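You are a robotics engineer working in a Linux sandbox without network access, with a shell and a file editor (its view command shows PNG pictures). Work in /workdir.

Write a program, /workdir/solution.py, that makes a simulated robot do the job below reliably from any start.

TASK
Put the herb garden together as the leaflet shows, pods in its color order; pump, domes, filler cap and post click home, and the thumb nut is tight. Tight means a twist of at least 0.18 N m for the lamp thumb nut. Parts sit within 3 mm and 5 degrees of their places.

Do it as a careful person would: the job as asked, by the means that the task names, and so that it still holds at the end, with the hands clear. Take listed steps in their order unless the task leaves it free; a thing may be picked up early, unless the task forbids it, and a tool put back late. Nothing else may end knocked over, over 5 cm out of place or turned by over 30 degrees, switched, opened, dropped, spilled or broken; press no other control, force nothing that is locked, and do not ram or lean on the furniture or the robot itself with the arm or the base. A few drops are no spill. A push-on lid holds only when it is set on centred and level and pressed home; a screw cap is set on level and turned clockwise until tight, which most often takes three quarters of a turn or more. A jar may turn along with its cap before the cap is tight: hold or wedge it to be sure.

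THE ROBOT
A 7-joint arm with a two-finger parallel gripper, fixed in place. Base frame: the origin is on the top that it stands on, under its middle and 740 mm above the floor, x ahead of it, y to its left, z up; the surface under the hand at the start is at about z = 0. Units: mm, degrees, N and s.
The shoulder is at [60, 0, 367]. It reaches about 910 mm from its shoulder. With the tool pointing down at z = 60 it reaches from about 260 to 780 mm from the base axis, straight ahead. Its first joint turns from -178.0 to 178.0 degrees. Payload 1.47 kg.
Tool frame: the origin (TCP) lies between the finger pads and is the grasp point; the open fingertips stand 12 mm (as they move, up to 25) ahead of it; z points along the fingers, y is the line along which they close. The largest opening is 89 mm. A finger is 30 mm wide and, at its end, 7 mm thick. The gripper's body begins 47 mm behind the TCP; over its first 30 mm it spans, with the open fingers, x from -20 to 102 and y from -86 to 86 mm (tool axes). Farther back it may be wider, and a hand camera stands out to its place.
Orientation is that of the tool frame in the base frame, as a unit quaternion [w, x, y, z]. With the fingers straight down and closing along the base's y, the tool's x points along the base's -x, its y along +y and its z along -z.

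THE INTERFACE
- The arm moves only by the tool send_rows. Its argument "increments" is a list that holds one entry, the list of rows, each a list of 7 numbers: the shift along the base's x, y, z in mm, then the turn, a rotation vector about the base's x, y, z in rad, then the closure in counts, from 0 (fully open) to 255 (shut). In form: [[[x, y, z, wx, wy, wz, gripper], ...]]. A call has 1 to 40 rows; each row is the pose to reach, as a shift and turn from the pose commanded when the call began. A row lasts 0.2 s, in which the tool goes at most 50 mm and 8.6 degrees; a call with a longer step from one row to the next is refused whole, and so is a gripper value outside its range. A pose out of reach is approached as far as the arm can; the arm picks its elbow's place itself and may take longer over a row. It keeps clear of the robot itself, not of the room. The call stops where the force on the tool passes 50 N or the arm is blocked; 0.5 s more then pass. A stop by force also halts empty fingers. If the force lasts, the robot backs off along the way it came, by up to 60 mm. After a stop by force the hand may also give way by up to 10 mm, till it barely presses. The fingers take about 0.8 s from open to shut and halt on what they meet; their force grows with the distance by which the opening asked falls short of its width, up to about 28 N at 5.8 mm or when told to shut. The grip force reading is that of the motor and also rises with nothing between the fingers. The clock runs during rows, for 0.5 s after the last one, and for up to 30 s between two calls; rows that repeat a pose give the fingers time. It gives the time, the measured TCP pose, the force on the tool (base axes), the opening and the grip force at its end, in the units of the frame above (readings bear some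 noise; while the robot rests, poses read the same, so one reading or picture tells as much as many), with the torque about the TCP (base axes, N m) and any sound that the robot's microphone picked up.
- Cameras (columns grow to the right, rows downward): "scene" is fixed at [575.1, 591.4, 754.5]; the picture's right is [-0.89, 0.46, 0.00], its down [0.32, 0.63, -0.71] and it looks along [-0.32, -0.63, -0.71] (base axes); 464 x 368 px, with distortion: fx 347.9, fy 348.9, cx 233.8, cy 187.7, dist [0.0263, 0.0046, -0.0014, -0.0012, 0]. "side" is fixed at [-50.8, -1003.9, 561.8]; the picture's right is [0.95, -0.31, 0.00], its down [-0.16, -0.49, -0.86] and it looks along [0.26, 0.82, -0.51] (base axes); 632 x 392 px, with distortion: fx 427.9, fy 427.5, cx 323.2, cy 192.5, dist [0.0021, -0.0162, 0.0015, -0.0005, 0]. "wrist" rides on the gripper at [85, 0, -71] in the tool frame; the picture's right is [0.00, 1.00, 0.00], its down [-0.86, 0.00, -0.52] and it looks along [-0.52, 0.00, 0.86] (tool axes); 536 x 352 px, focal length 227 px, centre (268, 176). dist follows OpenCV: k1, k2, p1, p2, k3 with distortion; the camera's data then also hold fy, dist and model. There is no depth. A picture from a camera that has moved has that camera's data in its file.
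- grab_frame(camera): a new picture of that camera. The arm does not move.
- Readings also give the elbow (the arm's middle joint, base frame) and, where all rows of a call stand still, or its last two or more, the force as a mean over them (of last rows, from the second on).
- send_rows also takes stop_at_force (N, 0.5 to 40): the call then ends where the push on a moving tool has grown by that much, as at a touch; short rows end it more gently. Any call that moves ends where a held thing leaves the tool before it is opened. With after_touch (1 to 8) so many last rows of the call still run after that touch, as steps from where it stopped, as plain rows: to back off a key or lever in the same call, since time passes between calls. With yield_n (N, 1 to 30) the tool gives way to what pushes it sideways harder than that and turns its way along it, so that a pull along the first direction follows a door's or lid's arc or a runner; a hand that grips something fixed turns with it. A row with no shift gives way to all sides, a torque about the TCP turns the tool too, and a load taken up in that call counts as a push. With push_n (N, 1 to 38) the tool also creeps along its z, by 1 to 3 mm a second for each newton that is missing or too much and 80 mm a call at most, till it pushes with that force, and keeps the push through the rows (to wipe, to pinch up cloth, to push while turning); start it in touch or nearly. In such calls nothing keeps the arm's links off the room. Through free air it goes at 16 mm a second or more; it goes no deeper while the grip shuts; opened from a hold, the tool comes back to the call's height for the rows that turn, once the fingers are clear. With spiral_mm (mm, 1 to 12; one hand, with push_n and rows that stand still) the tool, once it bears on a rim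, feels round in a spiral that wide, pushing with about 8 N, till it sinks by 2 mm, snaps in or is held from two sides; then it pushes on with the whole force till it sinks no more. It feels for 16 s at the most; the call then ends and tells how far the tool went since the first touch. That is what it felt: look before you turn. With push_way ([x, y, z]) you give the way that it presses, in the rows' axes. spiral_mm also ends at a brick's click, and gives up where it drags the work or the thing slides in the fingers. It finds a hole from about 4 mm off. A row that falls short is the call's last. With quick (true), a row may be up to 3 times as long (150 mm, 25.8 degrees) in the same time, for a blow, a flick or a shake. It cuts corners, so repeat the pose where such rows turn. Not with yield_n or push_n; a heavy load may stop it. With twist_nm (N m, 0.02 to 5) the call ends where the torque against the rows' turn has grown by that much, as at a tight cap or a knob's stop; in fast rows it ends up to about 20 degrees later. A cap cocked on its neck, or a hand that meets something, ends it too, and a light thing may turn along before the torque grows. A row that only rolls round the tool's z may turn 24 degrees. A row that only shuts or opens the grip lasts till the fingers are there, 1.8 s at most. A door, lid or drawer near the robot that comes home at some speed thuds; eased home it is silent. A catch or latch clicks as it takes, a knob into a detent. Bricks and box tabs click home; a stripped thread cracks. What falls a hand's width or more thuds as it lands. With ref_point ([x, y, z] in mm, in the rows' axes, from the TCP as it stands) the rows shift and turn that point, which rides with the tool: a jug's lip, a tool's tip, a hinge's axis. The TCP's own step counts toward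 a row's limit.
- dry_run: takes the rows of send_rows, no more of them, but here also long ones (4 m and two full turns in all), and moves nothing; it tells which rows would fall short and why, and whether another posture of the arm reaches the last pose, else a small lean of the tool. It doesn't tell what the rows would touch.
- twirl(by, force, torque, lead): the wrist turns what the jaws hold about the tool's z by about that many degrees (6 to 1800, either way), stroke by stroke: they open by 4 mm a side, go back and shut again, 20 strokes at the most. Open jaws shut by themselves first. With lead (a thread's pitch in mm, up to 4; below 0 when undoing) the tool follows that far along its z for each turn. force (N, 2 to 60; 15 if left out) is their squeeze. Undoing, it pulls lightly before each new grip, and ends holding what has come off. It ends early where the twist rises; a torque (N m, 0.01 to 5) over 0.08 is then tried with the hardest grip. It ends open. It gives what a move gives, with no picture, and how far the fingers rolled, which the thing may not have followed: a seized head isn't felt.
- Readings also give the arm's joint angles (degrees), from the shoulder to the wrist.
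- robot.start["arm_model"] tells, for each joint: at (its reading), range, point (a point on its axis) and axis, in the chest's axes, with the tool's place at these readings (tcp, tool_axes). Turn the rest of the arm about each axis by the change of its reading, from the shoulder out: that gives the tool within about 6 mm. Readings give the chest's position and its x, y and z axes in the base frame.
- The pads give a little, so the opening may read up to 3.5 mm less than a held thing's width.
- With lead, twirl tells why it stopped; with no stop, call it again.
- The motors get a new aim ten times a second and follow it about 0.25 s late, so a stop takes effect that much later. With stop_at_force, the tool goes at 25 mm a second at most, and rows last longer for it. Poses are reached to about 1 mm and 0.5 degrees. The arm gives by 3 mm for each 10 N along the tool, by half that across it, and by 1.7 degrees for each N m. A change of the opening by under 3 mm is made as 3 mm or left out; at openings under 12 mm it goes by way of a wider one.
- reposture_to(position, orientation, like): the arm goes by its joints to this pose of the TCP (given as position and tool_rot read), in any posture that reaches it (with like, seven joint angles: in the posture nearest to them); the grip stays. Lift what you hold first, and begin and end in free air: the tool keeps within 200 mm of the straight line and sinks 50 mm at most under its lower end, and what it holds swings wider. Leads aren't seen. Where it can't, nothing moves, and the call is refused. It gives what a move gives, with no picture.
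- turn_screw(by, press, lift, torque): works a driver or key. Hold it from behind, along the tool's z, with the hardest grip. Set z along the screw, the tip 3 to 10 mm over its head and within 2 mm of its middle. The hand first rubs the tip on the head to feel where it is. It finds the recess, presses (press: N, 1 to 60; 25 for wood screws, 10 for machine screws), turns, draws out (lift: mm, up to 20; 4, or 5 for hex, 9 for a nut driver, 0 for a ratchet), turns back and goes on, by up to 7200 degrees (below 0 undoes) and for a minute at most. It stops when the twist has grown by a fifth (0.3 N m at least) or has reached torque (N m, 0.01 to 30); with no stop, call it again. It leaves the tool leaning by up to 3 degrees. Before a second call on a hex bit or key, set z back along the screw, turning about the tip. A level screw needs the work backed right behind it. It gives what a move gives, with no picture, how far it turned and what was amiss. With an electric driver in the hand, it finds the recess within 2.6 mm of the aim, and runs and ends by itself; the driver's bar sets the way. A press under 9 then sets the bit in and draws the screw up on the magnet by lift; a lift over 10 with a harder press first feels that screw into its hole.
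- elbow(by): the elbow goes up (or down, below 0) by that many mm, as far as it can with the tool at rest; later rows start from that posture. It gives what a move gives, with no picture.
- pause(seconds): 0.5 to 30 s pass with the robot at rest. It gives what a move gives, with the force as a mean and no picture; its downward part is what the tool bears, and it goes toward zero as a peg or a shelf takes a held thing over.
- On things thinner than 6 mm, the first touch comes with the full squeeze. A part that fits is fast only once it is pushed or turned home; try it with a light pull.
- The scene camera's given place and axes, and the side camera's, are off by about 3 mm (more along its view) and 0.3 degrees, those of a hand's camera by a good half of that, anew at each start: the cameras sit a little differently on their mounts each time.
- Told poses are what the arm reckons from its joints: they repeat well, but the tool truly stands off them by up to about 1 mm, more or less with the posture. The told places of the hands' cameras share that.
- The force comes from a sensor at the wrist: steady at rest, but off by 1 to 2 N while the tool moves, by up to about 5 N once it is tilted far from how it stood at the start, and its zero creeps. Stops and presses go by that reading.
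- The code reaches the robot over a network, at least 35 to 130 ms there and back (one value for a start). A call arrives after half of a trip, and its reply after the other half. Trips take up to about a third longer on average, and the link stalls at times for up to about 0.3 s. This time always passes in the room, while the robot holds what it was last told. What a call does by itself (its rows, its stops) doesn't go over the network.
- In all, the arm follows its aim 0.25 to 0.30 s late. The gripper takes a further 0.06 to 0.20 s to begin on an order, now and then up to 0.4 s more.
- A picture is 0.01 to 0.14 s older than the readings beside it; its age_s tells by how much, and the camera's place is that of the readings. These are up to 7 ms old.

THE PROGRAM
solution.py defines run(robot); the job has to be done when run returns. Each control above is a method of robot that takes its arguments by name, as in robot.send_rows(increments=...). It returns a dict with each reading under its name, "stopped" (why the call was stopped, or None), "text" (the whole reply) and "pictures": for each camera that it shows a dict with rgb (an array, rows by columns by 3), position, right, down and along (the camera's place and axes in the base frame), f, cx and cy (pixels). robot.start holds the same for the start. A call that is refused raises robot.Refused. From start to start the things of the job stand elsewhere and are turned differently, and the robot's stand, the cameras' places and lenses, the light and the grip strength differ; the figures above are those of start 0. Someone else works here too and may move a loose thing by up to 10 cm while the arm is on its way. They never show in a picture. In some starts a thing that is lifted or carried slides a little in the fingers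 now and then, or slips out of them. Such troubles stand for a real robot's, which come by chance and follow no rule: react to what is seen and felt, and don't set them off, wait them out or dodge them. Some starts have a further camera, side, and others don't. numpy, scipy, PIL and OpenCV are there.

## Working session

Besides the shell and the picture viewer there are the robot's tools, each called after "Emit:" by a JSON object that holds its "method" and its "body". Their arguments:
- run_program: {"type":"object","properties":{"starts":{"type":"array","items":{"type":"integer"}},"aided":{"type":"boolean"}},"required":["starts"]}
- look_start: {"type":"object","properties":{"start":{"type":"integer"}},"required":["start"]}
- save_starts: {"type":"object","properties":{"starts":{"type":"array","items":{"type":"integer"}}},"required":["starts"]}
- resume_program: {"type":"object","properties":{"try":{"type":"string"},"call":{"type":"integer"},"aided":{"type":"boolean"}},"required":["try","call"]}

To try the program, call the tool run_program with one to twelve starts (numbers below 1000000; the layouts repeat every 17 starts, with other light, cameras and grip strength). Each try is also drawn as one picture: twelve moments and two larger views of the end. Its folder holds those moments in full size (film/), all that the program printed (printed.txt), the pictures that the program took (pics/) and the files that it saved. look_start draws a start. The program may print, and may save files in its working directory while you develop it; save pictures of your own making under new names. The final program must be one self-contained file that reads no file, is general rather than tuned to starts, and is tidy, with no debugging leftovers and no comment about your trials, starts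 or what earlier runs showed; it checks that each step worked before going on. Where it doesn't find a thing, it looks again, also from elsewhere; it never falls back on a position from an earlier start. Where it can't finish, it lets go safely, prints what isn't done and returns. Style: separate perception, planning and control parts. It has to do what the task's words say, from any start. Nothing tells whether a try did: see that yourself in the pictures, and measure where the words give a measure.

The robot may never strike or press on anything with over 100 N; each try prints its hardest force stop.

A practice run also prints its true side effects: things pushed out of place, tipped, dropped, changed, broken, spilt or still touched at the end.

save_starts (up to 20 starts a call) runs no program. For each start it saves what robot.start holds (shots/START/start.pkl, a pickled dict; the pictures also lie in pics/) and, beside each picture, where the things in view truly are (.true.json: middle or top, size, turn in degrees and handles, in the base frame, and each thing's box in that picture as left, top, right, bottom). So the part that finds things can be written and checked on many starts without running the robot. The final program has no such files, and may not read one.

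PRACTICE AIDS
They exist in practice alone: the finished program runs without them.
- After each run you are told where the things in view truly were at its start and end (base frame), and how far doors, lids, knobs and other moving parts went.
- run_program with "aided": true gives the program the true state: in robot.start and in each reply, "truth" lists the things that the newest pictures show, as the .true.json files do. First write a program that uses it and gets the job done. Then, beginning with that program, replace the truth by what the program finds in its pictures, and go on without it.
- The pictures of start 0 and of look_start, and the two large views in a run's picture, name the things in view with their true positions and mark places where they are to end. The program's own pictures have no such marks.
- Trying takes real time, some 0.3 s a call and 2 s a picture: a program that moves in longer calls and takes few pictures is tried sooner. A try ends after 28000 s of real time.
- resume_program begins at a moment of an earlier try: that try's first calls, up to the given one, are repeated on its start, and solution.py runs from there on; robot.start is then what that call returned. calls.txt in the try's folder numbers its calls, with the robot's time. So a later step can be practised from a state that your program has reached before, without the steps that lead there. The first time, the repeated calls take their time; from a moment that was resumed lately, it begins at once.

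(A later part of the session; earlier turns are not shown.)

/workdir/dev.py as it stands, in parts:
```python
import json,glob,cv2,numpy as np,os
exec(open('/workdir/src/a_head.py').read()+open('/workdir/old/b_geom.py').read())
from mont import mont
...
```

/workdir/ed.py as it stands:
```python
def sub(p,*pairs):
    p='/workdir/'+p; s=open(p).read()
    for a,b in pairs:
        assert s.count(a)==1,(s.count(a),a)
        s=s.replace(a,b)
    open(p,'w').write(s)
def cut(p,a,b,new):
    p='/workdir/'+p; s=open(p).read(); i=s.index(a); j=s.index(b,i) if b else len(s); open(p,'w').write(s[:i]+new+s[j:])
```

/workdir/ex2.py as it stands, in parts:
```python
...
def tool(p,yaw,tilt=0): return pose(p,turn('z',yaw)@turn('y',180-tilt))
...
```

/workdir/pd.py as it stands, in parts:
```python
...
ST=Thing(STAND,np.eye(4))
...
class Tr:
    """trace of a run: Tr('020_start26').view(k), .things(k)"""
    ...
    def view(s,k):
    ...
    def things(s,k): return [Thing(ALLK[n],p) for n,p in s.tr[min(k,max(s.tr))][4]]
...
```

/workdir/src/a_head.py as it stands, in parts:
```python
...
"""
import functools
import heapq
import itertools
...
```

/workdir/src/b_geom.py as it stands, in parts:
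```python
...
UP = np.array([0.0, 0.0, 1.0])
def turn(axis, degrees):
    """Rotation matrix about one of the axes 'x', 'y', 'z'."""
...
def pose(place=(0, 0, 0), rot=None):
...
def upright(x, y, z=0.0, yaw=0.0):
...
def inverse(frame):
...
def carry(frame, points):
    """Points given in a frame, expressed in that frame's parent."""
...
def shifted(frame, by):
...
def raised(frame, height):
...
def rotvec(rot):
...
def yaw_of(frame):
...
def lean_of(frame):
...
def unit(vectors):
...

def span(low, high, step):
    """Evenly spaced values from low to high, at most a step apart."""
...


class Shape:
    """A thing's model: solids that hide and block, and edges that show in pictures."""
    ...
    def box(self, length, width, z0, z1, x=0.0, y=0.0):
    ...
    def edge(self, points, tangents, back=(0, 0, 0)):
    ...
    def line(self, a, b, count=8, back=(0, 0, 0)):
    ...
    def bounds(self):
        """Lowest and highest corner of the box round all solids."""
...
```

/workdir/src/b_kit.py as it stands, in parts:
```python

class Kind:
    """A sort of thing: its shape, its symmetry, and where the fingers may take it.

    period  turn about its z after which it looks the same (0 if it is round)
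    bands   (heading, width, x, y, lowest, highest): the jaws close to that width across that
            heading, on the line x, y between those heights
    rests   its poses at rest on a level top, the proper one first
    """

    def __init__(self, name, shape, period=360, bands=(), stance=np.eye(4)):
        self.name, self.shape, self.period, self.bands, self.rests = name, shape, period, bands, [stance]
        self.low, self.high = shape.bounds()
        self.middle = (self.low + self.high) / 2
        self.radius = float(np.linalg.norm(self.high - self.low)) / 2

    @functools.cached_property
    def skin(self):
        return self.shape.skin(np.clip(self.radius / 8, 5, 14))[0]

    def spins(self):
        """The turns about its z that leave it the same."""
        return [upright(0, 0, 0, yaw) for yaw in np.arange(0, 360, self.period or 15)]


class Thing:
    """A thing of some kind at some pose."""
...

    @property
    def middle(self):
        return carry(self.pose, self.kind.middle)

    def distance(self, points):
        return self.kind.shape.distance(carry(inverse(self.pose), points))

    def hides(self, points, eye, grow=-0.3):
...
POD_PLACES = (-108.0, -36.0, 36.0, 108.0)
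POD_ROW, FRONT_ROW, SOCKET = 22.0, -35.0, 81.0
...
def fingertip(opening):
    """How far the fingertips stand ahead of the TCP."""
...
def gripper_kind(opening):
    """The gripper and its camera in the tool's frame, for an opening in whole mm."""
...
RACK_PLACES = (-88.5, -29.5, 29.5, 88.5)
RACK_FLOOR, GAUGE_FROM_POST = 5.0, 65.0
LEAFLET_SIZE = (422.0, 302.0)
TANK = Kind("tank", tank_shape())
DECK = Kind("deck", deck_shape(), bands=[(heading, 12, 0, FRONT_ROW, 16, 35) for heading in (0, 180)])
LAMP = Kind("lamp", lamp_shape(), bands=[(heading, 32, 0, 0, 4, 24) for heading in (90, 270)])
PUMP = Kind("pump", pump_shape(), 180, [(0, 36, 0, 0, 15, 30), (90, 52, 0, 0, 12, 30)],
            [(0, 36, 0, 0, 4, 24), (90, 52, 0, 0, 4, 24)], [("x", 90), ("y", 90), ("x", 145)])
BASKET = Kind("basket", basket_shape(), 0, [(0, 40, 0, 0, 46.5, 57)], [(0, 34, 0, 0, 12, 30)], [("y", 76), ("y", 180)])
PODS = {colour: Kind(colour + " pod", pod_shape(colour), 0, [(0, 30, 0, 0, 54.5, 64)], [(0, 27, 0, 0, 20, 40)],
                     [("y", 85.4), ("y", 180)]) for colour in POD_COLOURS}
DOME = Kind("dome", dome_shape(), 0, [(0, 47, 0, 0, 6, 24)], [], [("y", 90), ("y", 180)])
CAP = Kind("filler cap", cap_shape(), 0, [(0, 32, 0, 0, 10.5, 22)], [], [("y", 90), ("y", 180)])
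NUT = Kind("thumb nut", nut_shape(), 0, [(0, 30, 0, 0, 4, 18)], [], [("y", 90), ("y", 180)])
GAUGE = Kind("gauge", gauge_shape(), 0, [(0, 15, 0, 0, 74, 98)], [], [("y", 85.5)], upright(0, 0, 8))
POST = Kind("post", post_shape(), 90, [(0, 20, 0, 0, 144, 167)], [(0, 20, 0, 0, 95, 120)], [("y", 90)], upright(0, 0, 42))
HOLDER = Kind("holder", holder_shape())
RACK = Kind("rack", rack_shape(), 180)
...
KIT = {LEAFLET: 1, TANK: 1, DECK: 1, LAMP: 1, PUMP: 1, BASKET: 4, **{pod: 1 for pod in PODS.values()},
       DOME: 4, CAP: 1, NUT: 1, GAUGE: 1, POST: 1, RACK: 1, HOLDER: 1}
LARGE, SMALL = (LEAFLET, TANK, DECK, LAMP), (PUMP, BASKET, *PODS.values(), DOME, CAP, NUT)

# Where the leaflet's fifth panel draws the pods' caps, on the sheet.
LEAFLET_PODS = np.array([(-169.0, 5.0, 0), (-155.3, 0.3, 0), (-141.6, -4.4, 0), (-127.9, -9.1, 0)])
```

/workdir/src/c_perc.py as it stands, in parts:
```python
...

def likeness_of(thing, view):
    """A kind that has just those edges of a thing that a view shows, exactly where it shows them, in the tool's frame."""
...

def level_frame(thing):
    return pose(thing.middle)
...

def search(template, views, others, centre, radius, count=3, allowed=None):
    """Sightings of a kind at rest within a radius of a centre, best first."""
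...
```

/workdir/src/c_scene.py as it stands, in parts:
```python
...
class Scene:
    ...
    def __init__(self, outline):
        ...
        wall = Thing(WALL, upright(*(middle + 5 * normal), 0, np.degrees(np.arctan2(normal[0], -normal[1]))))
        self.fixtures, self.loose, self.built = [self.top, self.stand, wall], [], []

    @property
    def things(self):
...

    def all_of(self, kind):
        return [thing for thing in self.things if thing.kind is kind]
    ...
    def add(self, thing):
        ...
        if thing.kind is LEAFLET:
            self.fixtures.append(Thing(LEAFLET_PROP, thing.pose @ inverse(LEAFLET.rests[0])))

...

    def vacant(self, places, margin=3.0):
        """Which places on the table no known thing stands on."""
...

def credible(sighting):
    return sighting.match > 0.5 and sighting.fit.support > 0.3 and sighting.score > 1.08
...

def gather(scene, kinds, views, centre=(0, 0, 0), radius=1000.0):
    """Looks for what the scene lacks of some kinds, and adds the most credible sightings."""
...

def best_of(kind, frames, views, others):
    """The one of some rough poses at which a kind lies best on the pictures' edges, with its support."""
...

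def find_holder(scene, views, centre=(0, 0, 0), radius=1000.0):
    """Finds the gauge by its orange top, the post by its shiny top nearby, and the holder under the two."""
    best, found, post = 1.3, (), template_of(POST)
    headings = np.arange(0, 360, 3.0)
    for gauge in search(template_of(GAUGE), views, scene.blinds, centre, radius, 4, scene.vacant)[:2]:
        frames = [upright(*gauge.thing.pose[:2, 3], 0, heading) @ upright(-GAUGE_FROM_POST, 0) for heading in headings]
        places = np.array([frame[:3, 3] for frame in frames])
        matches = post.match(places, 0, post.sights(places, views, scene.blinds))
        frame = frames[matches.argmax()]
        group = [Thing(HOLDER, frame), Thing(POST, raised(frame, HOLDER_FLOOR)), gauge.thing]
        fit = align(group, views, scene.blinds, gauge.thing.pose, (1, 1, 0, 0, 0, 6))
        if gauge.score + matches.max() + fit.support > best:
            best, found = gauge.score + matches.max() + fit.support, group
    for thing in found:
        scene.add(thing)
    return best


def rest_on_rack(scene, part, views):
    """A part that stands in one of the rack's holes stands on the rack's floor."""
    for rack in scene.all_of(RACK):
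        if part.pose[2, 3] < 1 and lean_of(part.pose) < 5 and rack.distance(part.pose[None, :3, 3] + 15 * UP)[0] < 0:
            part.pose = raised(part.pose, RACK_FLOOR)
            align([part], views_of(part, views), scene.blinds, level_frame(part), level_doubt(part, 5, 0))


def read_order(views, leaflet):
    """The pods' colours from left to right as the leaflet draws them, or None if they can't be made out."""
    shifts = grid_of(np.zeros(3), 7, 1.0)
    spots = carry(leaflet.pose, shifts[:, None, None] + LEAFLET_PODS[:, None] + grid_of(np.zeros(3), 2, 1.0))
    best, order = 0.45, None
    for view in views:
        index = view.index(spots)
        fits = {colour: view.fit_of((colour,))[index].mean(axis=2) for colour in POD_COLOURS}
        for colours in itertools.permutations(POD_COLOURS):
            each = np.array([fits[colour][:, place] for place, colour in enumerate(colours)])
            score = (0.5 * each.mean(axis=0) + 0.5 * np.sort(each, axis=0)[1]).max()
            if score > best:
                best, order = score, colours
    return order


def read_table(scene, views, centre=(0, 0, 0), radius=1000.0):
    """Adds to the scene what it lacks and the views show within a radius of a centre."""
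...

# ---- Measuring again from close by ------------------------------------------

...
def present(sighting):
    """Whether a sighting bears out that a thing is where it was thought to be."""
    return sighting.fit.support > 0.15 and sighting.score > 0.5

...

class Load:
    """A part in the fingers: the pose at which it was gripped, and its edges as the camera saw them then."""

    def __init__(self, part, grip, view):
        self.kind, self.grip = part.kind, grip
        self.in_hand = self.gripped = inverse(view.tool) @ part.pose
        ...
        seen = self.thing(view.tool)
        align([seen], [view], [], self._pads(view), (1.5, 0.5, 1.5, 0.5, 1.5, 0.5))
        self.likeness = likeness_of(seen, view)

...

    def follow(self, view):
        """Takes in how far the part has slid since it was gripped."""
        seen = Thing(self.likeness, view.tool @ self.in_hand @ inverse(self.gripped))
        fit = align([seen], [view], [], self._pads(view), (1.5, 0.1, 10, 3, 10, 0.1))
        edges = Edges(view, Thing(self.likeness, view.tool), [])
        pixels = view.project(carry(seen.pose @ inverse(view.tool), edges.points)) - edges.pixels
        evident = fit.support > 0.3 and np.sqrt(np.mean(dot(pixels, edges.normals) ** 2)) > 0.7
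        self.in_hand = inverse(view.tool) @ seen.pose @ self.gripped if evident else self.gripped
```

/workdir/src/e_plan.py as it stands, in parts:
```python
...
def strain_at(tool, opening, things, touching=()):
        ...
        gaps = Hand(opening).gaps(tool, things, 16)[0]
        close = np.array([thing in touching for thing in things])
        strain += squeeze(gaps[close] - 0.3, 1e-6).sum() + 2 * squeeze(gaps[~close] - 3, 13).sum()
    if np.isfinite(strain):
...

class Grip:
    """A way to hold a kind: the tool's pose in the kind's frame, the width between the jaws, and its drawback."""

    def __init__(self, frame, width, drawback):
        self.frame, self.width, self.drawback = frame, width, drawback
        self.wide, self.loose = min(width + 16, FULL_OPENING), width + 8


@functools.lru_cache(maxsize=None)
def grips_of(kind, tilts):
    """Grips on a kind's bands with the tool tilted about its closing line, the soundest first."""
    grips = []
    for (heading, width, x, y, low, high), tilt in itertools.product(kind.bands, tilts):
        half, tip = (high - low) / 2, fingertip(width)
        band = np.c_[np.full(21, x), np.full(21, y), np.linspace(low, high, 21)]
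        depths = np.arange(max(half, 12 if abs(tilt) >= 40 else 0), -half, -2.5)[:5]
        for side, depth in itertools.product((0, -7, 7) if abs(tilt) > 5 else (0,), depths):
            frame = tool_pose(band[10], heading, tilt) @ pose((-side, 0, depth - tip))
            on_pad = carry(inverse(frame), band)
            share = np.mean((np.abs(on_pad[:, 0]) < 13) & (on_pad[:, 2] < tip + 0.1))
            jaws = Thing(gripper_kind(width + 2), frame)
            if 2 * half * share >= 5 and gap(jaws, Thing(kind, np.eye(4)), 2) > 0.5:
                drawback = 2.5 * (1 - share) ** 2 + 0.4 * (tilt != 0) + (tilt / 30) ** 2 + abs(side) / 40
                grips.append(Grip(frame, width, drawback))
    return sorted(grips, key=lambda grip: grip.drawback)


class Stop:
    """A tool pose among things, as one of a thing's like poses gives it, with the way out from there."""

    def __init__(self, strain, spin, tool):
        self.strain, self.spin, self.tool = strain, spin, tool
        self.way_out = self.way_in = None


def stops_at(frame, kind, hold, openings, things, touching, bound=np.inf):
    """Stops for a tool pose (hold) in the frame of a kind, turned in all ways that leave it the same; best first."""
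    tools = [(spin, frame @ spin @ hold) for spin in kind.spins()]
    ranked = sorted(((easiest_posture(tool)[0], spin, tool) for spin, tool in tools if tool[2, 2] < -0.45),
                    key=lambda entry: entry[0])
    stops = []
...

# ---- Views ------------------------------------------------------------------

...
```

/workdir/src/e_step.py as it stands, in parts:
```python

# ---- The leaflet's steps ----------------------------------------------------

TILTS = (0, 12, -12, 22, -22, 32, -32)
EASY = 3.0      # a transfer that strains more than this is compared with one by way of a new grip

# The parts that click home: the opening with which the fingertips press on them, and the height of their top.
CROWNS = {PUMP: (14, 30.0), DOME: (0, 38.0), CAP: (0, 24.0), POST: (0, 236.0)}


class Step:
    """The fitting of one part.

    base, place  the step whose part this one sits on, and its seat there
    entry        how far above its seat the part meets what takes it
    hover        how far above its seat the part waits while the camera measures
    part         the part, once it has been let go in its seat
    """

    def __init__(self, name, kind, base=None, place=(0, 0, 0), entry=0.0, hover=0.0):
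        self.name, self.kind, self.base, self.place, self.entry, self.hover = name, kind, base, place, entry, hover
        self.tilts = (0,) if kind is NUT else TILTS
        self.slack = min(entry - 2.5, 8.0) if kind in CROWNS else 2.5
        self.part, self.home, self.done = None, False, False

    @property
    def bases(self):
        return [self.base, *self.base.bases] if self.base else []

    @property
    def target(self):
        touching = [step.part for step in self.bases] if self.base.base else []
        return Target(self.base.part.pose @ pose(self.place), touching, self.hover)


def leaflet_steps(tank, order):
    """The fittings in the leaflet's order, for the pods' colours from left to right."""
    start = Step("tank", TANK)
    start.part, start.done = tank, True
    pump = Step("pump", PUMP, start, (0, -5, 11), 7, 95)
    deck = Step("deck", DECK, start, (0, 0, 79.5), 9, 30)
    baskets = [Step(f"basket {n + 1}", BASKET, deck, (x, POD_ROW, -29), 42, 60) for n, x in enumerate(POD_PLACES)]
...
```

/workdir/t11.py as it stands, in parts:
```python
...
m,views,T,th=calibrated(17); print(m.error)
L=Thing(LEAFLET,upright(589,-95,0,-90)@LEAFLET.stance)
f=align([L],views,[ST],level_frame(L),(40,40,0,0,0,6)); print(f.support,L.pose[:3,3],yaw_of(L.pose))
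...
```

```bash
cd /workdir; cat > e1.py <<'EOF'
from ed import *
cut('src/b_kit.py','class Kind:','    @functools.cached_property\n    def skin','''class Kind:
    """A sort of thing: its shape, its symmetry, where the fingers may take it, and how it comes to rest.

    period   turn about its z after which it looks the same (0 if it is round)
    bands    (heading, width, x, y, lowest, highest): the jaws close to that width across that
             heading, on the line x, y between those heights
    spares   further bands, which do for moving it about but not for fitting it
    topples  (axis, degrees) by which it may lie turned after a fall
    stance   its pose when it stands as the kit is laid out
    """

    def __init__(self, name, shape, period=360, bands=(), spares=(), topples=(), stance=np.eye(4)):
        self.name, self.shape, self.period = name, shape, period
        self.bands, self.spares, self.topples, self.stance = bands, spares, topples, stance
        self.low, self.high = shape.bounds()
        self.middle = (self.low + self.high) / 2
        self.radius = float(np.linalg.norm(self.high - self.low)) / 2

    @functools.cached_property
    def rests(self):
        """Its poses at rest over the table: the stance, then the toppled ones."""
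        toppled = [pose(rot=turn(axis, degrees)) for axis, degrees in self.topples]
        return [self.stance, *(raised(frame, -carry(frame, self.shape.skin(3)[0])[:, 2].min()) for frame in toppled)]

''')
sub('src/b_kit.py',('''    def distance(self, points):
        return self.kind.shape.distance(carry(inverse(self.pose), points))
''','''    @property
    def stands(self):
        return self.pose[2, 2] > 0.9

    def distance(self, points):
        return self.kind.shape.distance(carry(inverse(self.pose), points))
'''))
cut('src/c_perc.py','def likeness_of','def level_frame','''def likeness_of(thing, view, others):
    """A kind that has a thing's edges exactly where a view shows them, in the tool's frame. The edges that
    other things hide stay as they are modelled."""
    edges, shape = Edges(view, thing, []), Shape().box(0, 0, 0, 0)
    offsets, weights = nearest_marks([edges], 1.0)
    hidden = hidden_by(others, thing, edges.points, view.eye)
    points = edges.points + edges.slopes * (offsets * ~hidden / (edges.slopes ** 2).sum(axis=1))[:, None]
    keep = hidden | (weights > 0.25)
    shape.edge(carry(inverse(view.tool), points[keep]), edges.tangents[keep] @ view.tool[:3, :3])
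    return Kind(thing.kind.name, shape)


''')
cut('src/c_perc.py','def search(template',None,'''def search(template, views, others, centre, radius, count, footing):
    """Sightings of a kind at rest within a radius of a centre, best first. footing turns a level grid into
    the places on which the thing may rest."""
    step = float(np.clip(template.width / 8, 3.5, 16))
    places = footing(grid_of(np.multiply(centre, (1, 1, 0)), radius, step))
    sightings = []
    for match, frame in template.proposals(views, others, places, step, count):
        thing = Thing(template.kind, frame)
        doubt = level_doubt(thing, max(1.5 * step, template.radius / 5), 8)
        sightings.append(Sighting(thing, match, align([thing], views_of(thing, views), others, level_frame(thing), doubt)))
    return sorted(sightings, key=lambda sighting: -sighting.score)
''')
EOF
python3 e1.py; python3 - <<'EOF'
from pd import *
for k in KIT:
    if k.topples: print(k.name,[round(r[2,3],1) for r in k.rests])
t=Tr('022_start36'); v=t.view(21); th=t.things(21)
print(v.tool); 
for dz in (0,-10,-65):
    s,j=easiest_posture(raised(v.tool,dz)); print(s,j,arm_gap(j,[ST],100),Hand(28).gaps(raised(v.tool,dz),[ST],100))
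EOF
```

```text
pump [np.float64(0.0), np.float64(18.0), np.float64(26.0), np.float64(35.1)]
basket [np.float64(0.0), np.float64(13.6), np.float64(57.0)]
green pod [np.float64(0.0), np.float64(11.0), np.float64(64.0)]
purple pod [np.float64(0.0), np.float64(11.0), np.float64(64.0)]
yellow pod [np.float64(0.0), np.float64(11.0), np.float64(64.0)]
red pod [np.float64(0.0), np.float64(11.0), np.float64(64.0)]
dome [np.float64(0.0), np.float64(23.5), np.float64(36.9)]
filler cap [np.float64(0.0), np.float64(16.0), np.float64(24.0)]
thumb nut [np.float64(0.0), np.float64(15.0), np.float64(22.0)]
gauge [np.float64(8.0), np.float64(6.4)]
post [np.float64(42.0), np.float64(10.0)]
[[ -0.99   0.13  -0.01 305.6 ]
 [  0.13   0.99  -0.   -73.4 ]
 [  0.01  -0.    -1.   109.  ]
 [  0.     0.     0.     1.  ]]
0.902157781616238 [-79.01 -18.66  76.46 168.43  48.54  24.21 138.  ] 64.98072362183805 [[76.86]]
1.1608020708154614 [-88.5  -17.49  86.99 167.72  52.63  21.91 135.  ] 70.97041998202664 [[76.86]]
0.8786046584519047 [ 41.51  22.96 -38.69 160.1   81.58  14.11 111.  ] 100 [[52.57]]
```

```bash
cd /workdir; cat > e2.py <<'EOF'
from ed import *
sub('src/a_head.py',('import functools\n','import copy\nimport functools\n'))
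sub('src/b_kit.py',('RACK_FLOOR, GAUGE_FROM_POST = 5.0, 65.0','RACK_FLOOR = 5.0'),
 ('''
# Where the leaflet's fifth''','''IN_HOLDER = {POST: POST.stance, GAUGE: upright(65, 0) @ GAUGE.stance}

# Where the leaflet's fifth'''))
sub('src/c_scene.py',
('''[self.top, self.stand, wall], [], []
''','''[self.top, self.stand, wall], [], []
        self.shunned = []       # tool poses at which something has gone wrong
'''),
('''    def all_of(self, kind):''','''    @property
    def supports(self):
        """The things that loose parts may rest on."""
        return [self.top, *(thing for thing in self.things if thing.kind in (TANK, DECK, LAMP, RACK, HOLDER))]

    def without(self, part):
        """The scene less one loose part."""
        rest = copy.copy(self)
        rest.loose = [thing for thing in self.loose if thing is not part]
        return rest

    def all_of(self, kind):'''),
('LEAFLET.rests[0]','LEAFLET.stance'))
cut('src/c_scene.py','    def vacant(','def credible','''    def _unoccupied(self, places):
        free = np.ones(len(places), bool)
        for thing in self.blinds:
            if thing.kind not in (RACK, HOLDER, *IN_HOLDER):
                near = free & (np.linalg.norm(places[:, :2] - thing.middle[:2], axis=1) < thing.kind.radius + 3)
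                free[near] = thing.distance(places[near] + 8 * UP) > 3
        return places[free]

    def vacant(self, places):
        """Those of some places on the table that no known thing stands on."""
        return self._unoccupied(places[self.on_table(places, 5)])

    def landings(self, places):
        """The vacant places, and over the others those on the flat tops that a falling part may stay on."""
        found = [self.vacant(places)]
        for thing in self.supports[1:]:
            middle, half, _ = thing.kind.shape.boxes[0]
            over = (np.abs(carry(inverse(thing.pose), places) - middle) < half)[:, :2].all(axis=1)
            found.append(self._unoccupied(places[over] + (thing.pose[2, 3] + middle[2] + half[2]) * UP))
        return np.vstack(found)


''')
cut('src/c_scene.py','def gather(','def best_of','''def gather(scene, kinds, views, centre=(0, 0, 0), radius=1000.0, fallen=False):
    """Looks for what the scene lacks of some kinds, and adds the most credible sightings. Fallen parts may
    lie on any side and on top of others."""
    sightings, footing = [], scene.landings if fallen else scene.vacant
    for kind in scene.lacking(kinds):
        count = KIT[kind] - len(scene.all_of(kind)) + 3
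        for rest in range(len(kind.rests) if fallen else 1):
            sightings += search(template_of(kind, rest), views, scene.blinds, centre, radius, count, footing)
    added = []
    for sighting in sorted(filter(credible, sightings), key=lambda sighting: -sighting.score):
        if scene.lacking([sighting.thing.kind]) and not any(clash(sighting.thing, thing) for thing in added):
            added.append(sighting.thing)
            scene.add(sighting.thing)
    return sightings


''')
cut('src/c_scene.py','def find_holder(','def rest_on_rack','''def find_holder(scene, views, centre=(0, 0, 0), radius=1000.0):
    """Finds the gauge by its orange top, the post by its shiny top nearby, and the holder under the two."""
    best, found, post = 1.3, (), template_of(POST)
    for gauge in search(template_of(GAUGE), views, scene.blinds, centre, radius, 4, scene.vacant)[:2]:
        frames = [gauge.thing.pose @ upright(0, 0, 0, yaw) @ inverse(IN_HOLDER[GAUGE]) for yaw in range(0, 360, 3)]
        places = np.array([frame[:3, 3] for frame in frames])
        matches = post.match(places, 0, post.sights(places, views, scene.blinds))
        frame = frames[matches.argmax()]
        group = [Thing(HOLDER, frame), Thing(POST, frame @ IN_HOLDER[POST]), gauge.thing]
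        fit = align(group, views, scene.blinds, gauge.thing.pose, (1, 1, 0, 0, 0, 6))
        if gauge.score + matches.max() + fit.support > best:
            best, found = gauge.score + matches.max() + fit.support, group
    for thing in found:
        scene.add(thing)


def find_again(scene, group, views, held=()):
    """Follows a rigid group of things that may have been shoved some way; tells whether the views show it."""
    others = [*(thing for thing in scene.blinds if thing not in group), *held]
    centre, best, motion = pose(group[0].middle), 0.33, None
    for (x, y, _), yaw in itertools.product(grid_of(np.zeros(3), 120, 40), (0, -20, 20)):
        start = centre @ upright(x, y, 0, yaw) @ inverse(centre)
        large = [Thing(thing.kind, start @ thing.pose) for thing in group if thing.kind.radius > 60]
        fit = align(large, views, others, level_frame(large[0]), (24, 24, 0, 0, 0, 11))
        if fit.count > 40 and fit.support > best:
            best, motion = fit.support, large[0].pose @ inverse(group[0].pose)
    for thing in group if motion is not None else ():
        thing.pose = motion @ thing.pose
    return motion is not None


def look_in_holder(scene, views):
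    """Finds the gauge or the post back in the holder, wherever that has got to."""
    holder = scene.first(HOLDER)
    inside = [part for part in scene.loose if part.kind in IN_HOLDER and holder.distance(part.pose[None, :3, 3])[0] < 0]
    if find_again(scene, [holder, *inside], views):
        for kind in scene.lacking(IN_HOLDER):
            sighting = sight_again(scene, Thing(kind, holder.pose @ IN_HOLDER[kind]), views, 2.0)
            if present(sighting):
                scene.add(sighting.thing)


''')
sub('src/c_scene.py',('part.pose[2, 3] < 1 and lean_of(part.pose) < 5 and','part.pose[2, 3] < 1 and part.stands and'))
cut('src/c_scene.py','def read_table(','# ---- Measuring again','''def read_table(scene, views, centre=(0, 0, 0), radius=1000.0, fallen=False):
    """Adds to the scene what it lacks and the views show within a radius of a centre."""
    gather(scene, LARGE, views, centre, radius)
    if scene.lacking([HOLDER]):
        find_holder(scene, views, centre, radius)
    elif scene.lacking(IN_HOLDER):
        look_in_holder(scene, views)
    known = list(scene.loose)
    gather(scene, (*SMALL, *IN_HOLDER) if fallen else SMALL, views, centre, radius, fallen)
    if scene.lacking([RACK]):
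        find_rack(scene, views)
    for part in scene.loose:
        if part not in known:
            rest_on_rack(scene, part, views)


''')
sub('src/c_scene.py',('return sighting.fit.support > 0.15 and sighting.score > 0.5','return sighting.fit.support > (0.25 if sighting.match > 0.6 else 0.42)'),
('''class Load:
''','''def seated(scene, part, views):
    """Whether the views show a built-in part in its seat, and the deck lying level there."""
    measure_garden(scene, scene.built[0], part.middle, views)
    if part.kind is DECK:
        seen = Thing(DECK, part.pose)
        align([seen], views, [thing for thing in scene.blinds if thing is not part], level_frame(seen), (2, 2, 4, 5, 2, 1))
        if lean_of(seen.pose) > 2.2:
            return False
    return present(sight_again(scene, part, views, 2.0))


class Load:
'''),
('def __init__(self, part, grip, view):\n        self.kind, self.grip = part.kind, grip','def __init__(self, part, grip, view, others):\n        self.kind, self.grip, self.attempts = part.kind, grip, 0'),
('align([seen], [view], [], self._pads(view), (1.5, 0.5, 1.5, 0.5, 1.5, 0.5))\n        self.likeness = likeness_of(seen, view)','align([seen], [view], others, self._pads(view), (1.5, 0.5, 1.5, 0.5, 1.5, 0.5))\n        self.likeness = likeness_of(seen, view, others)'))
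cut('src/c_scene.py','    def follow(self, view):',None,'''    def follow(self, view):
        """Takes in how far the part has slid since it was gripped; a slide that hardly shows is left out."""
        seen, pads = Thing(self.likeness, view.tool @ self.in_hand @ inverse(self.gripped)), self._pads(view)
        fit = align([seen], [view], [], pads, (3, 0.4, 8, 1, 4, 0.3))
        slide, edges = seen.pose @ inverse(view.tool), Edges(view, Thing(self.likeness, view.tool), [])
        pixels = dot(view.project(carry(slide, edges.points)) - edges.pixels, edges.normals)
        self.in_hand = self.gripped
        if fit.support > 0.3 and np.sqrt(np.mean(pixels ** 2)) > 0.6:
            ray = unit(pads[:3, 3] - view.eye)
            doubtful = np.clip(((slide @ pads)[:3, 3] - pads[:3, 3]) @ ray, -1.2, 1.2) * ray
            self.in_hand = inverse(view.tool) @ shifted(slide, -doubtful) @ view.tool @ self.gripped
''')

cut('src/e_plan.py','class Grip:','# ---- Views','''class Grip:
    """A way to hold a kind: the tool's pose in the kind's frame, the width between the jaws, and its drawback."""

    def __init__(self, frame, width, drawback):
        self.frame, self.width, self.drawback = frame, width, drawback
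        self.wide, self.loose = min(width + 16, FULL_OPENING), width + 8


@functools.lru_cache(maxsize=None)
def grips_of(kind, tilts, spares=False):
    """Grips on a kind's bands with the tool tilted about its closing line."""
    grips = []
    for (heading, width, x, y, low, high), tilt in itertools.product([*kind.bands, *kind.spares * spares], tilts):
        half, tip, steep = (high - low) / 2, fingertip(width), abs(tilt) > 40
        band = np.c_[np.full(21, x), np.full(21, y), np.linspace(low, high, 21)]
        depths = np.arange(max(half, 12 * steep), -half, -2.5)[:5]
        for side, depth in itertools.product((0, -7, 7) if tilt else (0,), depths):
            frame = tool_pose(band[10], heading, tilt) @ pose((-side, 0, depth - tip))
            on_pad = carry(inverse(frame), band)
            share = np.mean((np.abs(on_pad[:, 0]) < 13) & (on_pad[:, 2] < tip + 0.1))
            jaws = Thing(gripper_kind(width + 2), frame)
            if 2 * half * share >= 5 and gap(jaws, Thing(kind, np.eye(4)), 2) > 0.5:
                grips.append(Grip(frame, width, 2.5 * (1 - share) ** 2 + abs(side) / 40 + steep * max(7 - depth, 0) / 8))
    return grips


def slant_cost(tool):
    """Cost of the tool's slant; infinite if it is too flat or its jaws don't close on a level line."""
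    slant = 180 - lean_of(tool)
    return 0.2 * (slant > 3) + (slant / 42) ** 2 if slant < 63 and abs(tool[2, 1]) < 0.15 else np.inf


def least_slant(frame, kind, hold):
    """The least slant cost of a tool pose (hold) in the frame of a kind."""
    return min(slant_cost(frame @ spin @ hold) for spin in kind.spins)


class Stop:
    """A tool pose among things, as one of a thing's like poses gives it, with the ways in and out."""

    def __init__(self, strain, spin, tool):
        self.strain, self.spin, self.tool = strain, spin, tool
        self.way_out = self.way_in = None


def stops_at(scene, frame, kind, hold, openings, touching, bound=np.inf):
    """Stops for a tool pose (hold) in the frame of a kind, turned in all ways that leave it the same; best first."""
    stops = []
    for spin in kind.spins:
        tool = frame @ spin @ hold
        cost = slant_cost(tool) + 2.5 * sum(close(tool, shunned, 40) for shunned in scene.shunned)
        strain = easiest_posture(tool)[0] if cost < bound else np.inf
        for opening in openings:
            if cost + strain < bound:
                strain = max(strain, strain_at(tool, opening, scene.things, touching))
        if cost + strain < bound:
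            stops.append(Stop(cost + strain, spin, tool))
    return sorted(stops, key=lambda stop: stop.strain)


def plan_pick(scene, part, grip, escape=(), bound=np.inf):
    """The best stop for taking a part, which the scene leaves out, with a grip; None if there is none."""
    others, load = scene.things, Hand(grip.width, part.kind, inverse(grip.frame))
    touching = [thing for thing in others if gap(part, thing, 4) < 3]
    for stop in stops_at(scene, part.pose, part.kind, grip.frame, (grip.wide, grip.width), touching, bound)[:4]:
        if escape:
            stop.way_out = first_free([[frame @ stop.spin @ grip.frame for frame in escape]], stop.tool, load, others)
        else:
            stop.way_out = way_out(stop.tool, LIFT, load, others)
        stop.way_in = stop.way_out and way_out(stop.tool, 65, Hand(grip.wide), [*others, part])
        if stop.way_in:
            stop.strain += 0.3 * (len(stop.way_in) - 1)
            return stop
    return None


def plan_put(scene, kind, grip, target, bound=np.inf):
    """The best stop for setting a held kind down at a target; None if there is none."""
    things, load = scene.things, Hand(grip.width, kind, inverse(grip.frame))
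    untouched = [thing for thing in things if thing not in target.touching]
    for stop in stops_at(scene, target.pose, kind, grip.frame, (grip.loose, grip.width), target.touching, bound)[:4]:
        over = raised(stop.tool, target.hover)
        ways = [[over, shifted(over, target.pose[:3, :3] @ aside)] for aside in PEEKS.get(kind, ())] + [[over]]
        stop.way_in = next((way for way in ways if leaves_freely([stop.tool, *way], load, untouched)), None)
        if stop.way_in:
            stop.way_out = way_out(stop.tool, 72, Hand(grip.loose), [*things, Thing(kind, target.pose)])
            if stop.way_out:
                return stop
    return None


class Target:
    """A pose at which to set a part down, what it touches there, and how high it hovers first."""

    def __init__(self, frame, touching, hover, is_seat):
        self.pose, self.touching, self.hover, self.is_seat = frame, touching, hover, is_seat


class Transfer:
    """How to bring a part to a target in one grip."""

    def __init__(self, part, grip, pick, target, put):
        self.part, self.grip, self.pick, self.target = part, grip, pick, target
        self.strain = grip.drawback + pick.strain + put.strain


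def plan_transfer(scene, part, grips, targets, bound=np.inf):
    """The least awkward transfer of a part to one of the targets, if one is under the bound."""
    if not targets:
        return None
    best, scene = None, scene.without(part)
    escape = way_from_under(part, scene.things, LIFT + 45)
    floors = [[least_slant(frame, part.kind, grip.frame) for frame in (part.pose, targets[0].pose)] for grip in grips]
    for grip, (picking, putting) in sorted(zip(grips, floors), key=lambda pair: pair[0].drawback + sum(pair[1])):
        if grip.drawback + picking + putting >= bound:
            break
        pick = plan_pick(scene, part, grip, escape, bound - grip.drawback - putting)
        for target in targets if pick else ():
            put = plan_put(scene, part.kind, grip, target, bound - grip.drawback - pick.strain)
            if put:
                best = Transfer(part, grip, pick, target, put)
                bound = best.strain - 0.15
    return best


''')
sub('src/b_kit.py',('''    def spins(self):
        """The turns about its z that leave it the same."""
        return [upright(0, 0, 0, yaw) for yaw in np.arange(0, 360, self.period or 15)]
''','''    @functools.cached_property
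    def spins(self):
        """The turns about its z that leave it the same."""
        return [upright(0, 0, 0, yaw) for yaw in np.arange(0, 360, self.period or 15)]
'''),('bands=(), spares=(), topples=()','bands=(), spares=(), topples=()'))
sub('src/b_geom.py',('''def span(low''','''def close(a, b, tolerance):
    """Whether two poses lie within a tolerance (mm, and half as many degrees) of each other."""
    error = inverse(a) @ b
    return max(np.linalg.norm(error[:3, 3]), 2 * np.degrees(np.linalg.norm(rotvec(error[:3, :3])))) < tolerance


def span(low'''))
sub('src/e_plan.py',('''        close = np.array([thing in touching for thing in things])
        strain += squeeze(gaps[close] - 0.3, 1e-6).sum() + 2 * squeeze(gaps[~close] - 3, 13).sum()''','''        touched = np.array([thing in touching for thing in things])
        strain += squeeze(gaps[touched] - 0.3, 1e-6).sum() + 2 * squeeze(gaps[~touched] - 3, 13).sum()'''))

open('src/e_step.py','w').write('''

# ---- The leaflet's steps ----------------------------------------------------

TILTS = (0, 12, -12, 22, -22, 32, -32)
STEEP_TILTS = (*TILTS, 45, -45, 56, -56)
ALL_TILTS = (*STEEP_TILTS, 76, -76, 90, -90, 104, -104, 124, -124, 135, -135, 148, -148, 180)
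EASY = 3.0      # a transfer that strains more than this is compared with one by way of a new grip

CLICKING = (PUMP, DOME, CAP, POST)

# The opening with which the fingertips are set on a part's top, and the height of that top.
CROWNS = {PUMP: (14, 30.0), DOME: (0, 37.0), CAP: (0, 24.0), POST: (0, 203.5), NUT: (0, 22.0)}


class Step:
    """The fitting of one part.

    base, place  the step whose part this one sits on, and its seat there
    entry        how far above its seat the part meets what takes it
    rim          a part that stops higher than this above its seat bears on a rim
    part         the part, once it has been let go at its seat
    proud        how far the part stands above its seat if it sits badly, else None
    fast         whether the part has clicked or been turned tight
    """

    def __init__(self, name, kind, base=None, place=(0, 0, 0), entry=0.0, rim=0.0, hover=None):
        self.name, self.kind, self.base, self.place = name, kind, base, place
        self.entry, self.rim, self.hover = entry, rim, hover or entry + 21
        self.part, self.proud, self.fast, self.done = None, None, False, False

    @property
    def bases(self):
        return [self.base, *self.base.bases] if self.base else []

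    @property
    def target(self):
        touching = [step.part for step in self.bases] if self.base.base else []
        return Target(self.base.part.pose @ pose(self.place), touching, self.hover, is_seat=True)


def leaflet_steps(tank, order):
    """The fittings in the leaflet's order, for the pods' colours from left to right."""
    start = Step("tank", TANK)
    start.part = tank
    pump = Step("pump", PUMP, start, (0, -5, 11), 7, 3.5, hover=95)
    deck = Step("deck", DECK, start, (0, 0, 79.5), 9, 1.5)
    baskets = [Step(f"basket {n + 1}", BASKET, deck, (x, POD_ROW, -29), 42, 33) for n, x in enumerate(POD_PLACES)]
    pods = [Step(f"{colour} pod", PODS[colour], basket, (0, 0, 3.5), 53.5, 44) for colour, basket in zip(order, baskets)]
    domes = [Step(f"dome {n + 1}", DOME, pod, (0, 0, 41), 23, 4.5) for n, pod in enumerate(pods)]
    gauge = Step("gauge", GAUGE, deck, (-108, FRONT_ROW, -47.5), 60.5, 45)
    cap = Step("filler cap", CAP, deck, (108, FRONT_ROW, 4.1), 9, 4, hover=45)
    post = Step("post", POST, start, (0, SOCKET, 51.3), 34.7, 25)
    lamp = Step("lamp", LAMP, post, (0, 0, 168), 35, 15)
    nut = Step("thumb nut", NUT, lamp, (0, 0, 24), 11.5, 9)
    return [pump, deck, *baskets, *pods, *domes, gauge, cap, post, lamp, nut]


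def free_spots(scene, part, rest, count=4):
    """Targets on the table, in easy reach and with room round them, at which a part can be set down at a rest."""
    if part.kind is GAUGE and rest[2, 2] > 0.9:
        return []       # it cannot stand on its tip
    places = grid_of(SHOULDER * (1, 1, 0), 620, 25)
    ranges = np.linalg.norm(places[:, :2] - SHOULDER[:2], axis=1)
    centred = shifted(rest, -carry(rest, part.kind.middle) * (1, 1, 0))
    width = np.linalg.norm(carry(centred, part.kind.skin)[:, :2], axis=1).max()
    others = scene.without(part).blinds
    room = np.min([thing.distance(places + height * UP) for thing in others for height in (15, 70, 140)], axis=0)
    cost = 3 * squeeze(room - min(width, 70) - 12, 90) + ((ranges - 430) / 220) ** 2
    cost += np.linalg.norm(places[:, :2] - part.middle[:2], axis=1) / 900
    cost[~scene.on_table(places, width + 60)] = np.inf
    targets = []
    for _ in range(count):
        if np.isfinite(cost.min()):
            place = places[cost.argmin()]
            cost[np.linalg.norm(places - place, axis=1) < 90] = np.inf
            for yaw in np.arange(0, (part.kind.period or 1) if rest[2, 2] > 0.9 else 360, 45):
                frame = upright(*place, yaw_of(part.pose) + yaw) @ centred
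                if min(gap(Thing(part.kind, frame), thing, 12) for thing in others) >= 12:
                    targets.append(Target(frame, [scene.top], LIFT, is_seat=False))
    return targets


def side_rests(kind):
    return [rest for rest in kind.rests if abs(rest[2, 2]) < 0.5]


def to_seat(scene, part, step, bound):
    """The best transfer of a part straight to its seat."""
    tilts = (0,) if part.kind is NUT else STEEP_TILTS if part.kind in IN_HOLDER and not part.stands else TILTS
    return plan_transfer(scene, part, grips_of(part.kind, tilts), [step.target], bound)


def to_stand(scene, part, step, bound):
    """The best transfer of a part to a spot where it stands, and from which it goes to its seat with more ease."""
    spots = [spot for spot in free_spots(scene, part, np.eye(4))[:8]
             if to_seat(scene.without(part), Thing(part.kind, spot.pose), step, bound - 1.2)]
    return plan_transfer(scene, part, grips_of(part.kind, TILTS if part.stands else ALL_TILTS, True), spots, bound)


def to_side(scene, part, step, bound):
    """The best transfer of a part to a spot where it lies on its side, and from which it can be taken on."""
    def leads_on(spot):
        return any(plan(scene.without(part), Thing(part.kind, spot.pose), step, 9) for plan in (to_seat, to_stand))

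    for rest in side_rests(part.kind):
        for spot in free_spots(scene, part, rest, 2):
            transfer = plan_transfer(scene, part, grips_of(part.kind, ALL_TILTS, True), [spot], bound)
            if transfer and leads_on(spot):
                return transfer
    return None


def plan_step(scene, step):
    """The first transfer on the easiest way of bringing a loose part to a step's seat; None if there is none."""
    parts = [part for part in scene.loose if part.kind is step.kind]
    parts.sort(key=lambda part: abs(np.linalg.norm(part.middle - SHOULDER) - 550))
    best = None
    for plan, good_enough in ((to_seat, 0), (to_stand, EASY), (to_side, np.inf)):
        for part in parts if best is None or best.strain > good_enough else ():
            best = plan(scene, part, step, best.strain - 0.15 if best else np.inf) or best
    return best


def plan_aside(scene, part, grip):
    """A target at which a held part can be got rid of: on the table or in the holder. None if there is none."""
    targets = [spot for rest in (np.eye(4), *side_rests(part.kind)) for spot in free_spots(scene, part, rest)]
    for holder in scene.all_of(HOLDER) if part.kind in IN_HOLDER else ():
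        targets.insert(0, Target(holder.pose @ IN_HOLDER[part.kind], [holder], LIFT, is_seat=False))
    return next((target for target in targets if plan_put(scene, part.kind, grip, target)), None)


def plan_touch(scene, step):
    """The stop at which the fingertips lie on the top of a part in its seat; None if there is none."""
    opening, height = CROWNS[step.kind]
    scene = scene.without(step.part)
    best, bound = None, np.inf
    for tilt, heading in itertools.product(TILTS, (0, 90) if step.kind.period == 180 else (0,)):
        frame = tool_pose((0, 0, height), heading, tilt) @ pose((-14 * np.sign(tilt), 0, -fingertip(opening)))
        drawback = 0.3 * (tilt != 0) + (tilt / 30) ** 2
        for stop in stops_at(scene, step.target.pose, step.kind, frame, (opening,), (), bound - drawback)[:3]:
            stop.way_in = way_out(stop.tool, 55, Hand(opening), scene.things)
            if stop.way_in:
                best, bound = stop, stop.strain + drawback - 0.1
                break
    return best
''')
sub('src/c_scene.py',('''        """The scene less one loose part."""
        rest = copy.copy(self)
        rest.loose = [thing for thing in self.loose if thing is not part]
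''','''        """The scene less one part."""
        rest = copy.copy(self)
        rest.loose, rest.built = ([thing for thing in things if thing is not part] for things in (self.loose, self.built))
'''))
EOF
python3 e2.py; grep -rh "fingers rolled" runs/01[56]*/printed.txt | head -3 | cut -c1-100; grep -rho "fingers rolled[^|]*|[^|]*" runs/01*/*.txt | head -3; grep -h -A3 " press " runs/02[12]_*/log.txt | grep "feel\|press" | cut -c1-110 | awk '{$1="";$2="";$3=""; print}' | paste - - | head -40; cat p1.py
```

```text
twirl position: [339.2, -199.8, 277.4] | force: [0.1, 0.8, -0.5] | mean force: [0.08, 0.98, -0.7] | 
twirl position: [338.9, -199.0, 276.0] | force: [0.0, 0.3, -0.8] | mean force: [-0.14, 0.33, -0.66] 
twirl position: [338.9, -198.8, 274.1] | force: [0.2, 0.9, -0.5] | mean force: [0.19, 0.9, -0.65] | 
fingers rolled: 360.0 | strokes: 3
fingers rolled: 360.0 | strokes: 3
fingers rolled: 360.0 | strokes: 3
   press dome 1	   feel False off [ 0.8 -0.5 5. ] z161.6 F[ 0. 0. -0.] w0.0 stopped in row 3: the force on the to
   press dome 2	   feel False off [ 0.9 -0.6 4.7] z159.0 F[-0. 1. -0.] w0.0 stopped in row 3: the force on the to
   press dome 3	   feel False off [-0.1 -0.4 4.8] z159.1 F[-0. 1. -0.] w0.0 stopped in row 3: the force on the to
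   press pump	   feel False off [ 0.5 -1.3 3.5] z68.8 F[1. 1. 4.] T[ 3. -7. 0.] w10.0 : the force on the
   press dome 1	   feel False off [ 0.8 -0.3 4.5] z158.8 F[1. 0. 1.] T[-2. 7. -1.] w0.0 : the force on the
   press dome 2	   feel False off [ 0.2 -0.5 4.5] z158.8 F[0. 0. 2.] T[-3. 6. -2.] w0.0 : the force on the
   press dome 3	   feel False off [ 0.5 -0.7 4.8] z159.1 F[0. 0. 2.] T[-8. 5. -1.] w0.0 : the force on the
   press dome 4	   feel False off [0.5 0.3 4.7] z159.0 F[1. 0. 2.] T[ 1. 7. -1.] w0.0 : the force on the
   press filler cap	   feel False off [ 0.5 -0.5 4.2] z133.1 F[ 0. -0. 1.] T[ 5. 5. -1.] w0.0 : the force on the
   press dome 1	   feel False off [0.6 0.2 4.2] z160.8 F[0. 0. 0.] T[-1. 7. -2.] w0.0 : the force on the
   press dome 2	   feel False off [0.4 0.8 4.1] z158.4 F[ 0. -0. 0.] T[ 6. 2. -1.] w0.0 : the force on the
   press dome 3	   feel False off [0.1 0.2 4. ] z158.3 F[ 0. -0. 0.] T[ 6. 7. -1.] w0.0 : the force on the
   press dome 4	   feel False off [1. 0.2 3.8] z158.1 F[ 1. -1. 0.] T[10. 16. -1.] w0.0 : the force on the
   press filler cap	   feel False off [-0.7 0.2 3.4] z132.3 F[ 1. -0. -0.] T[ 6. 13. -1.] w0.0 : the force on the
   press post	   press post
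   feel False off [ 0.7 -0.7 5. ] z279.6 F[ 0. -0. -0.] T[ 3. 3. -1.] w0.0 : the force on the	   press post
   feel False off [0.8 0.4 5. ] z279.6 F[ 0. 0. -0.] T[ 0. 5. -1.] w0.0 : the force on the	   press dome 1
   feel False off [ 0.1 -0.1 4.8] z161.4 F[ 0. -0. 1.] T[-2. -2. 0.] w0.0 : the force on the	   press dome 2
   feel False off [ 0. -0.6 4.4] z158.7 F[ 0. -0. 0.] T[1. 1. 0.] w0.0 : the force on the	   press dome 3
   feel False off [ 0.6 -0.2 4.5] z158.8 F[ 0. -0. 1.] T[3. 2. 0.] w0.0 : the force on the	   press dome 4
   feel False off [-0. -0.4 4.3] z158.6 F[-0. 0. 1.] T[-1. 2. -1.] w0.0 : the force on the	   press post
   press post	   feel False off [0.8 0.3 5.7] z280.3 F[0. 0. 1.] T[-2. 2. 0.] w0.0 : the force on the
   press post	   feel False off [ 0.2 -0.4 5.5] z280.1 F[0. 0. 1.] T[-2. 1. -1.] w0.0 : the force on the
   press post	   feel False off [-0.2 0.1 5.7] z280.3 F[0. 0. 1.] T[-1. 1. -1.] w0.0 : the force on the
   press post	   feel False off [ 0.3 -0. 4.5] z279.1 F[-0. 0. 0.] T[-1. 1. -1.] w0.0 : the force on the
   press post	   feel False off [0.6 0.1 4.6] z279.2 F[-0. 0. 1.] T[-2. 2. -1.] w0.0 : the force on the
   press dome 1	   feel False off [0.2 0.1 3.7] z160.3 F[ 0. -0. 1.] T[8. 5. 1.] w0.0 : the force on the
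   press dome 2	   feel False off [0.1 0.1 5. ] z161.6 F[ 0. -0. 1.] T[6. 4. 2.] w0.0 : the force on the
   press dome 3	   feel False off [ 0.4 -0.1 11.2] z165.5 F[-0. -0. 1.] T[1. 1. 2.] w0.0 : the force on the
   press dome 3	   feel False off [ 0.8 -0.4 11.1] z165.4 F[-0. -0. 1.] T[0. 1. 2.] w0.0 : the force on the
   press dome 3	   feel False off [ 0.7 0.2 10.7] z165.0 F[0. 0. 1.] T[-2. 5. 3.] w0.0 : the force on the
   press dome 3	   feel False off [ 0.3 -0.1 10.8] z165.1 F[ 0. -0. 1.] T[1. 6. 2.] w0.0 : the force on the
   press dome 3	   feel False off [ 0.1 -0.2 10.6] z164.9 F[ 0. -0. 1.] T[0. 2. 2.] w0.0 : the force on the
   press dome 1	   feel False off [ 0.2 -0.6 4.1] z158.4 F[-1. -0. 1.] T[ 1. -7. 1.] w0.0 : the force on the
   press dome 3	   feel False off [ 0.4 -0.4 4.3] z158.6 F[-0. 0. 0.] T[ 0. -8. 2.] w0.0 : the force on the
   press dome 4	   feel False off [ 0.4 -0.9 4.1] z158.4 F[-0. 0. 2.] T[1. 0. 3.] w0.0 : the force on the
   press filler cap	   feel False off [0.2 0.4 3.6] z132.5 F[-1. 0. 1.] T[-1. -8. 1.] w0.0 : the force on the
   press thumb nut	
exec(open('/workdir/pd.py').read())
for n in map(int,sys.argv[1:]):
    sc=scene_of(n); out=[]; t0=time.time(); J=easiest_posture(tool_pose((400,0,350),90))[1]; LIT=[Thing(TABLE,upright(0,0,66))]
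    for step in leaflet_steps(sc.built[0],POD_COLOURS):
        kind=step.kind
        if not sc.all_of(kind):
            step.part=Thing(kind,step.target.pose); sc.built.append(step.part); out.append(kind.name[:4]+':none'); continue
        for k in range(3):
            t1=time.time(); best=plan_step(sc,step)
            if best is None: out.append(kind.name[:4]+':FAIL'); bp=[p for p in sc.loose if p.kind is kind][0]; break
            bp=best.part; t2=time.time()
            r1=route(J,best.pick.way_in[-1],Hand(best.grip.wide),sc.things+LIT)
            J1=easiest_posture(best.pick.way_out[-1])[1]
            r2=route(J1,best.put.way_in[-1],Hand(best.grip.width,kind,inverse(best.grip.frame)),[t for t in sc.things if t is not bp]+LIT)
            J=easiest_posture(best.put.way_out[-1])[1]; st=best.target.pose[2,3]<1
            if best.strain>1.5 or st or not r1 or not r2 or time.time()-t1>8:
              out.append('%s%s:%.1f/%d%s%s'%(kind.name[:4],'(stage)' if st else '',best.strain,round(180-lean_of(best.grip.frame)),'' if r1 else ' NOROUTE1','' if r2 else ' NOROUTE2')+('' if time.time()-t1<8 else '[%d+%ds]'%(t2-t1,time.time()-t2)))
            if not st: break
            bp.pose=best.target.pose
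        sc.loose.remove(bp); bp.pose=step.target.pose; sc.built.append(bp); step.part=bp
        if kind in CROWNS:
            pr=plan_press(sc,step)
            if not pr or pr.strain>1.5 or lean_of(pr.tool)<179: out.append('press-%s:%s'%(kind.name[:4],pr and '%.1f/%d'%(pr.strain,round(180-lean_of(pr.tool)))))
    print(n,round(time.time()-t0),' '.join(out),flush=True)
```

```bash
cd /workdir; grep -n "def plan_touch\|def plan_aside" src/e_step.py; grep -n "def seated\|def find_again" src/c_scene.py; grep -n "def slant_cost" src/e_plan.py; grep -n "def close" src/b_geom.py; wc -l src/*.py
```

```text
125:def plan_aside(scene, part, grip):
133:def plan_touch(scene, step):
167:def find_again(scene, group, views, held=()):
271:def seated(scene, part, views):
241:def slant_cost(tool):
77:def close(a, b, tolerance):
    21 src/a_head.py
   240 src/b_geom.py
   222 src/b_kit.py
   443 src/c_perc.py
   313 src/c_scene.py
   101 src/d_kin.py
   371 src/e_plan.py
   146 src/e_step.py
   156 src/f_ctrl.py
   320 src/g_job.py
  2333 total
```

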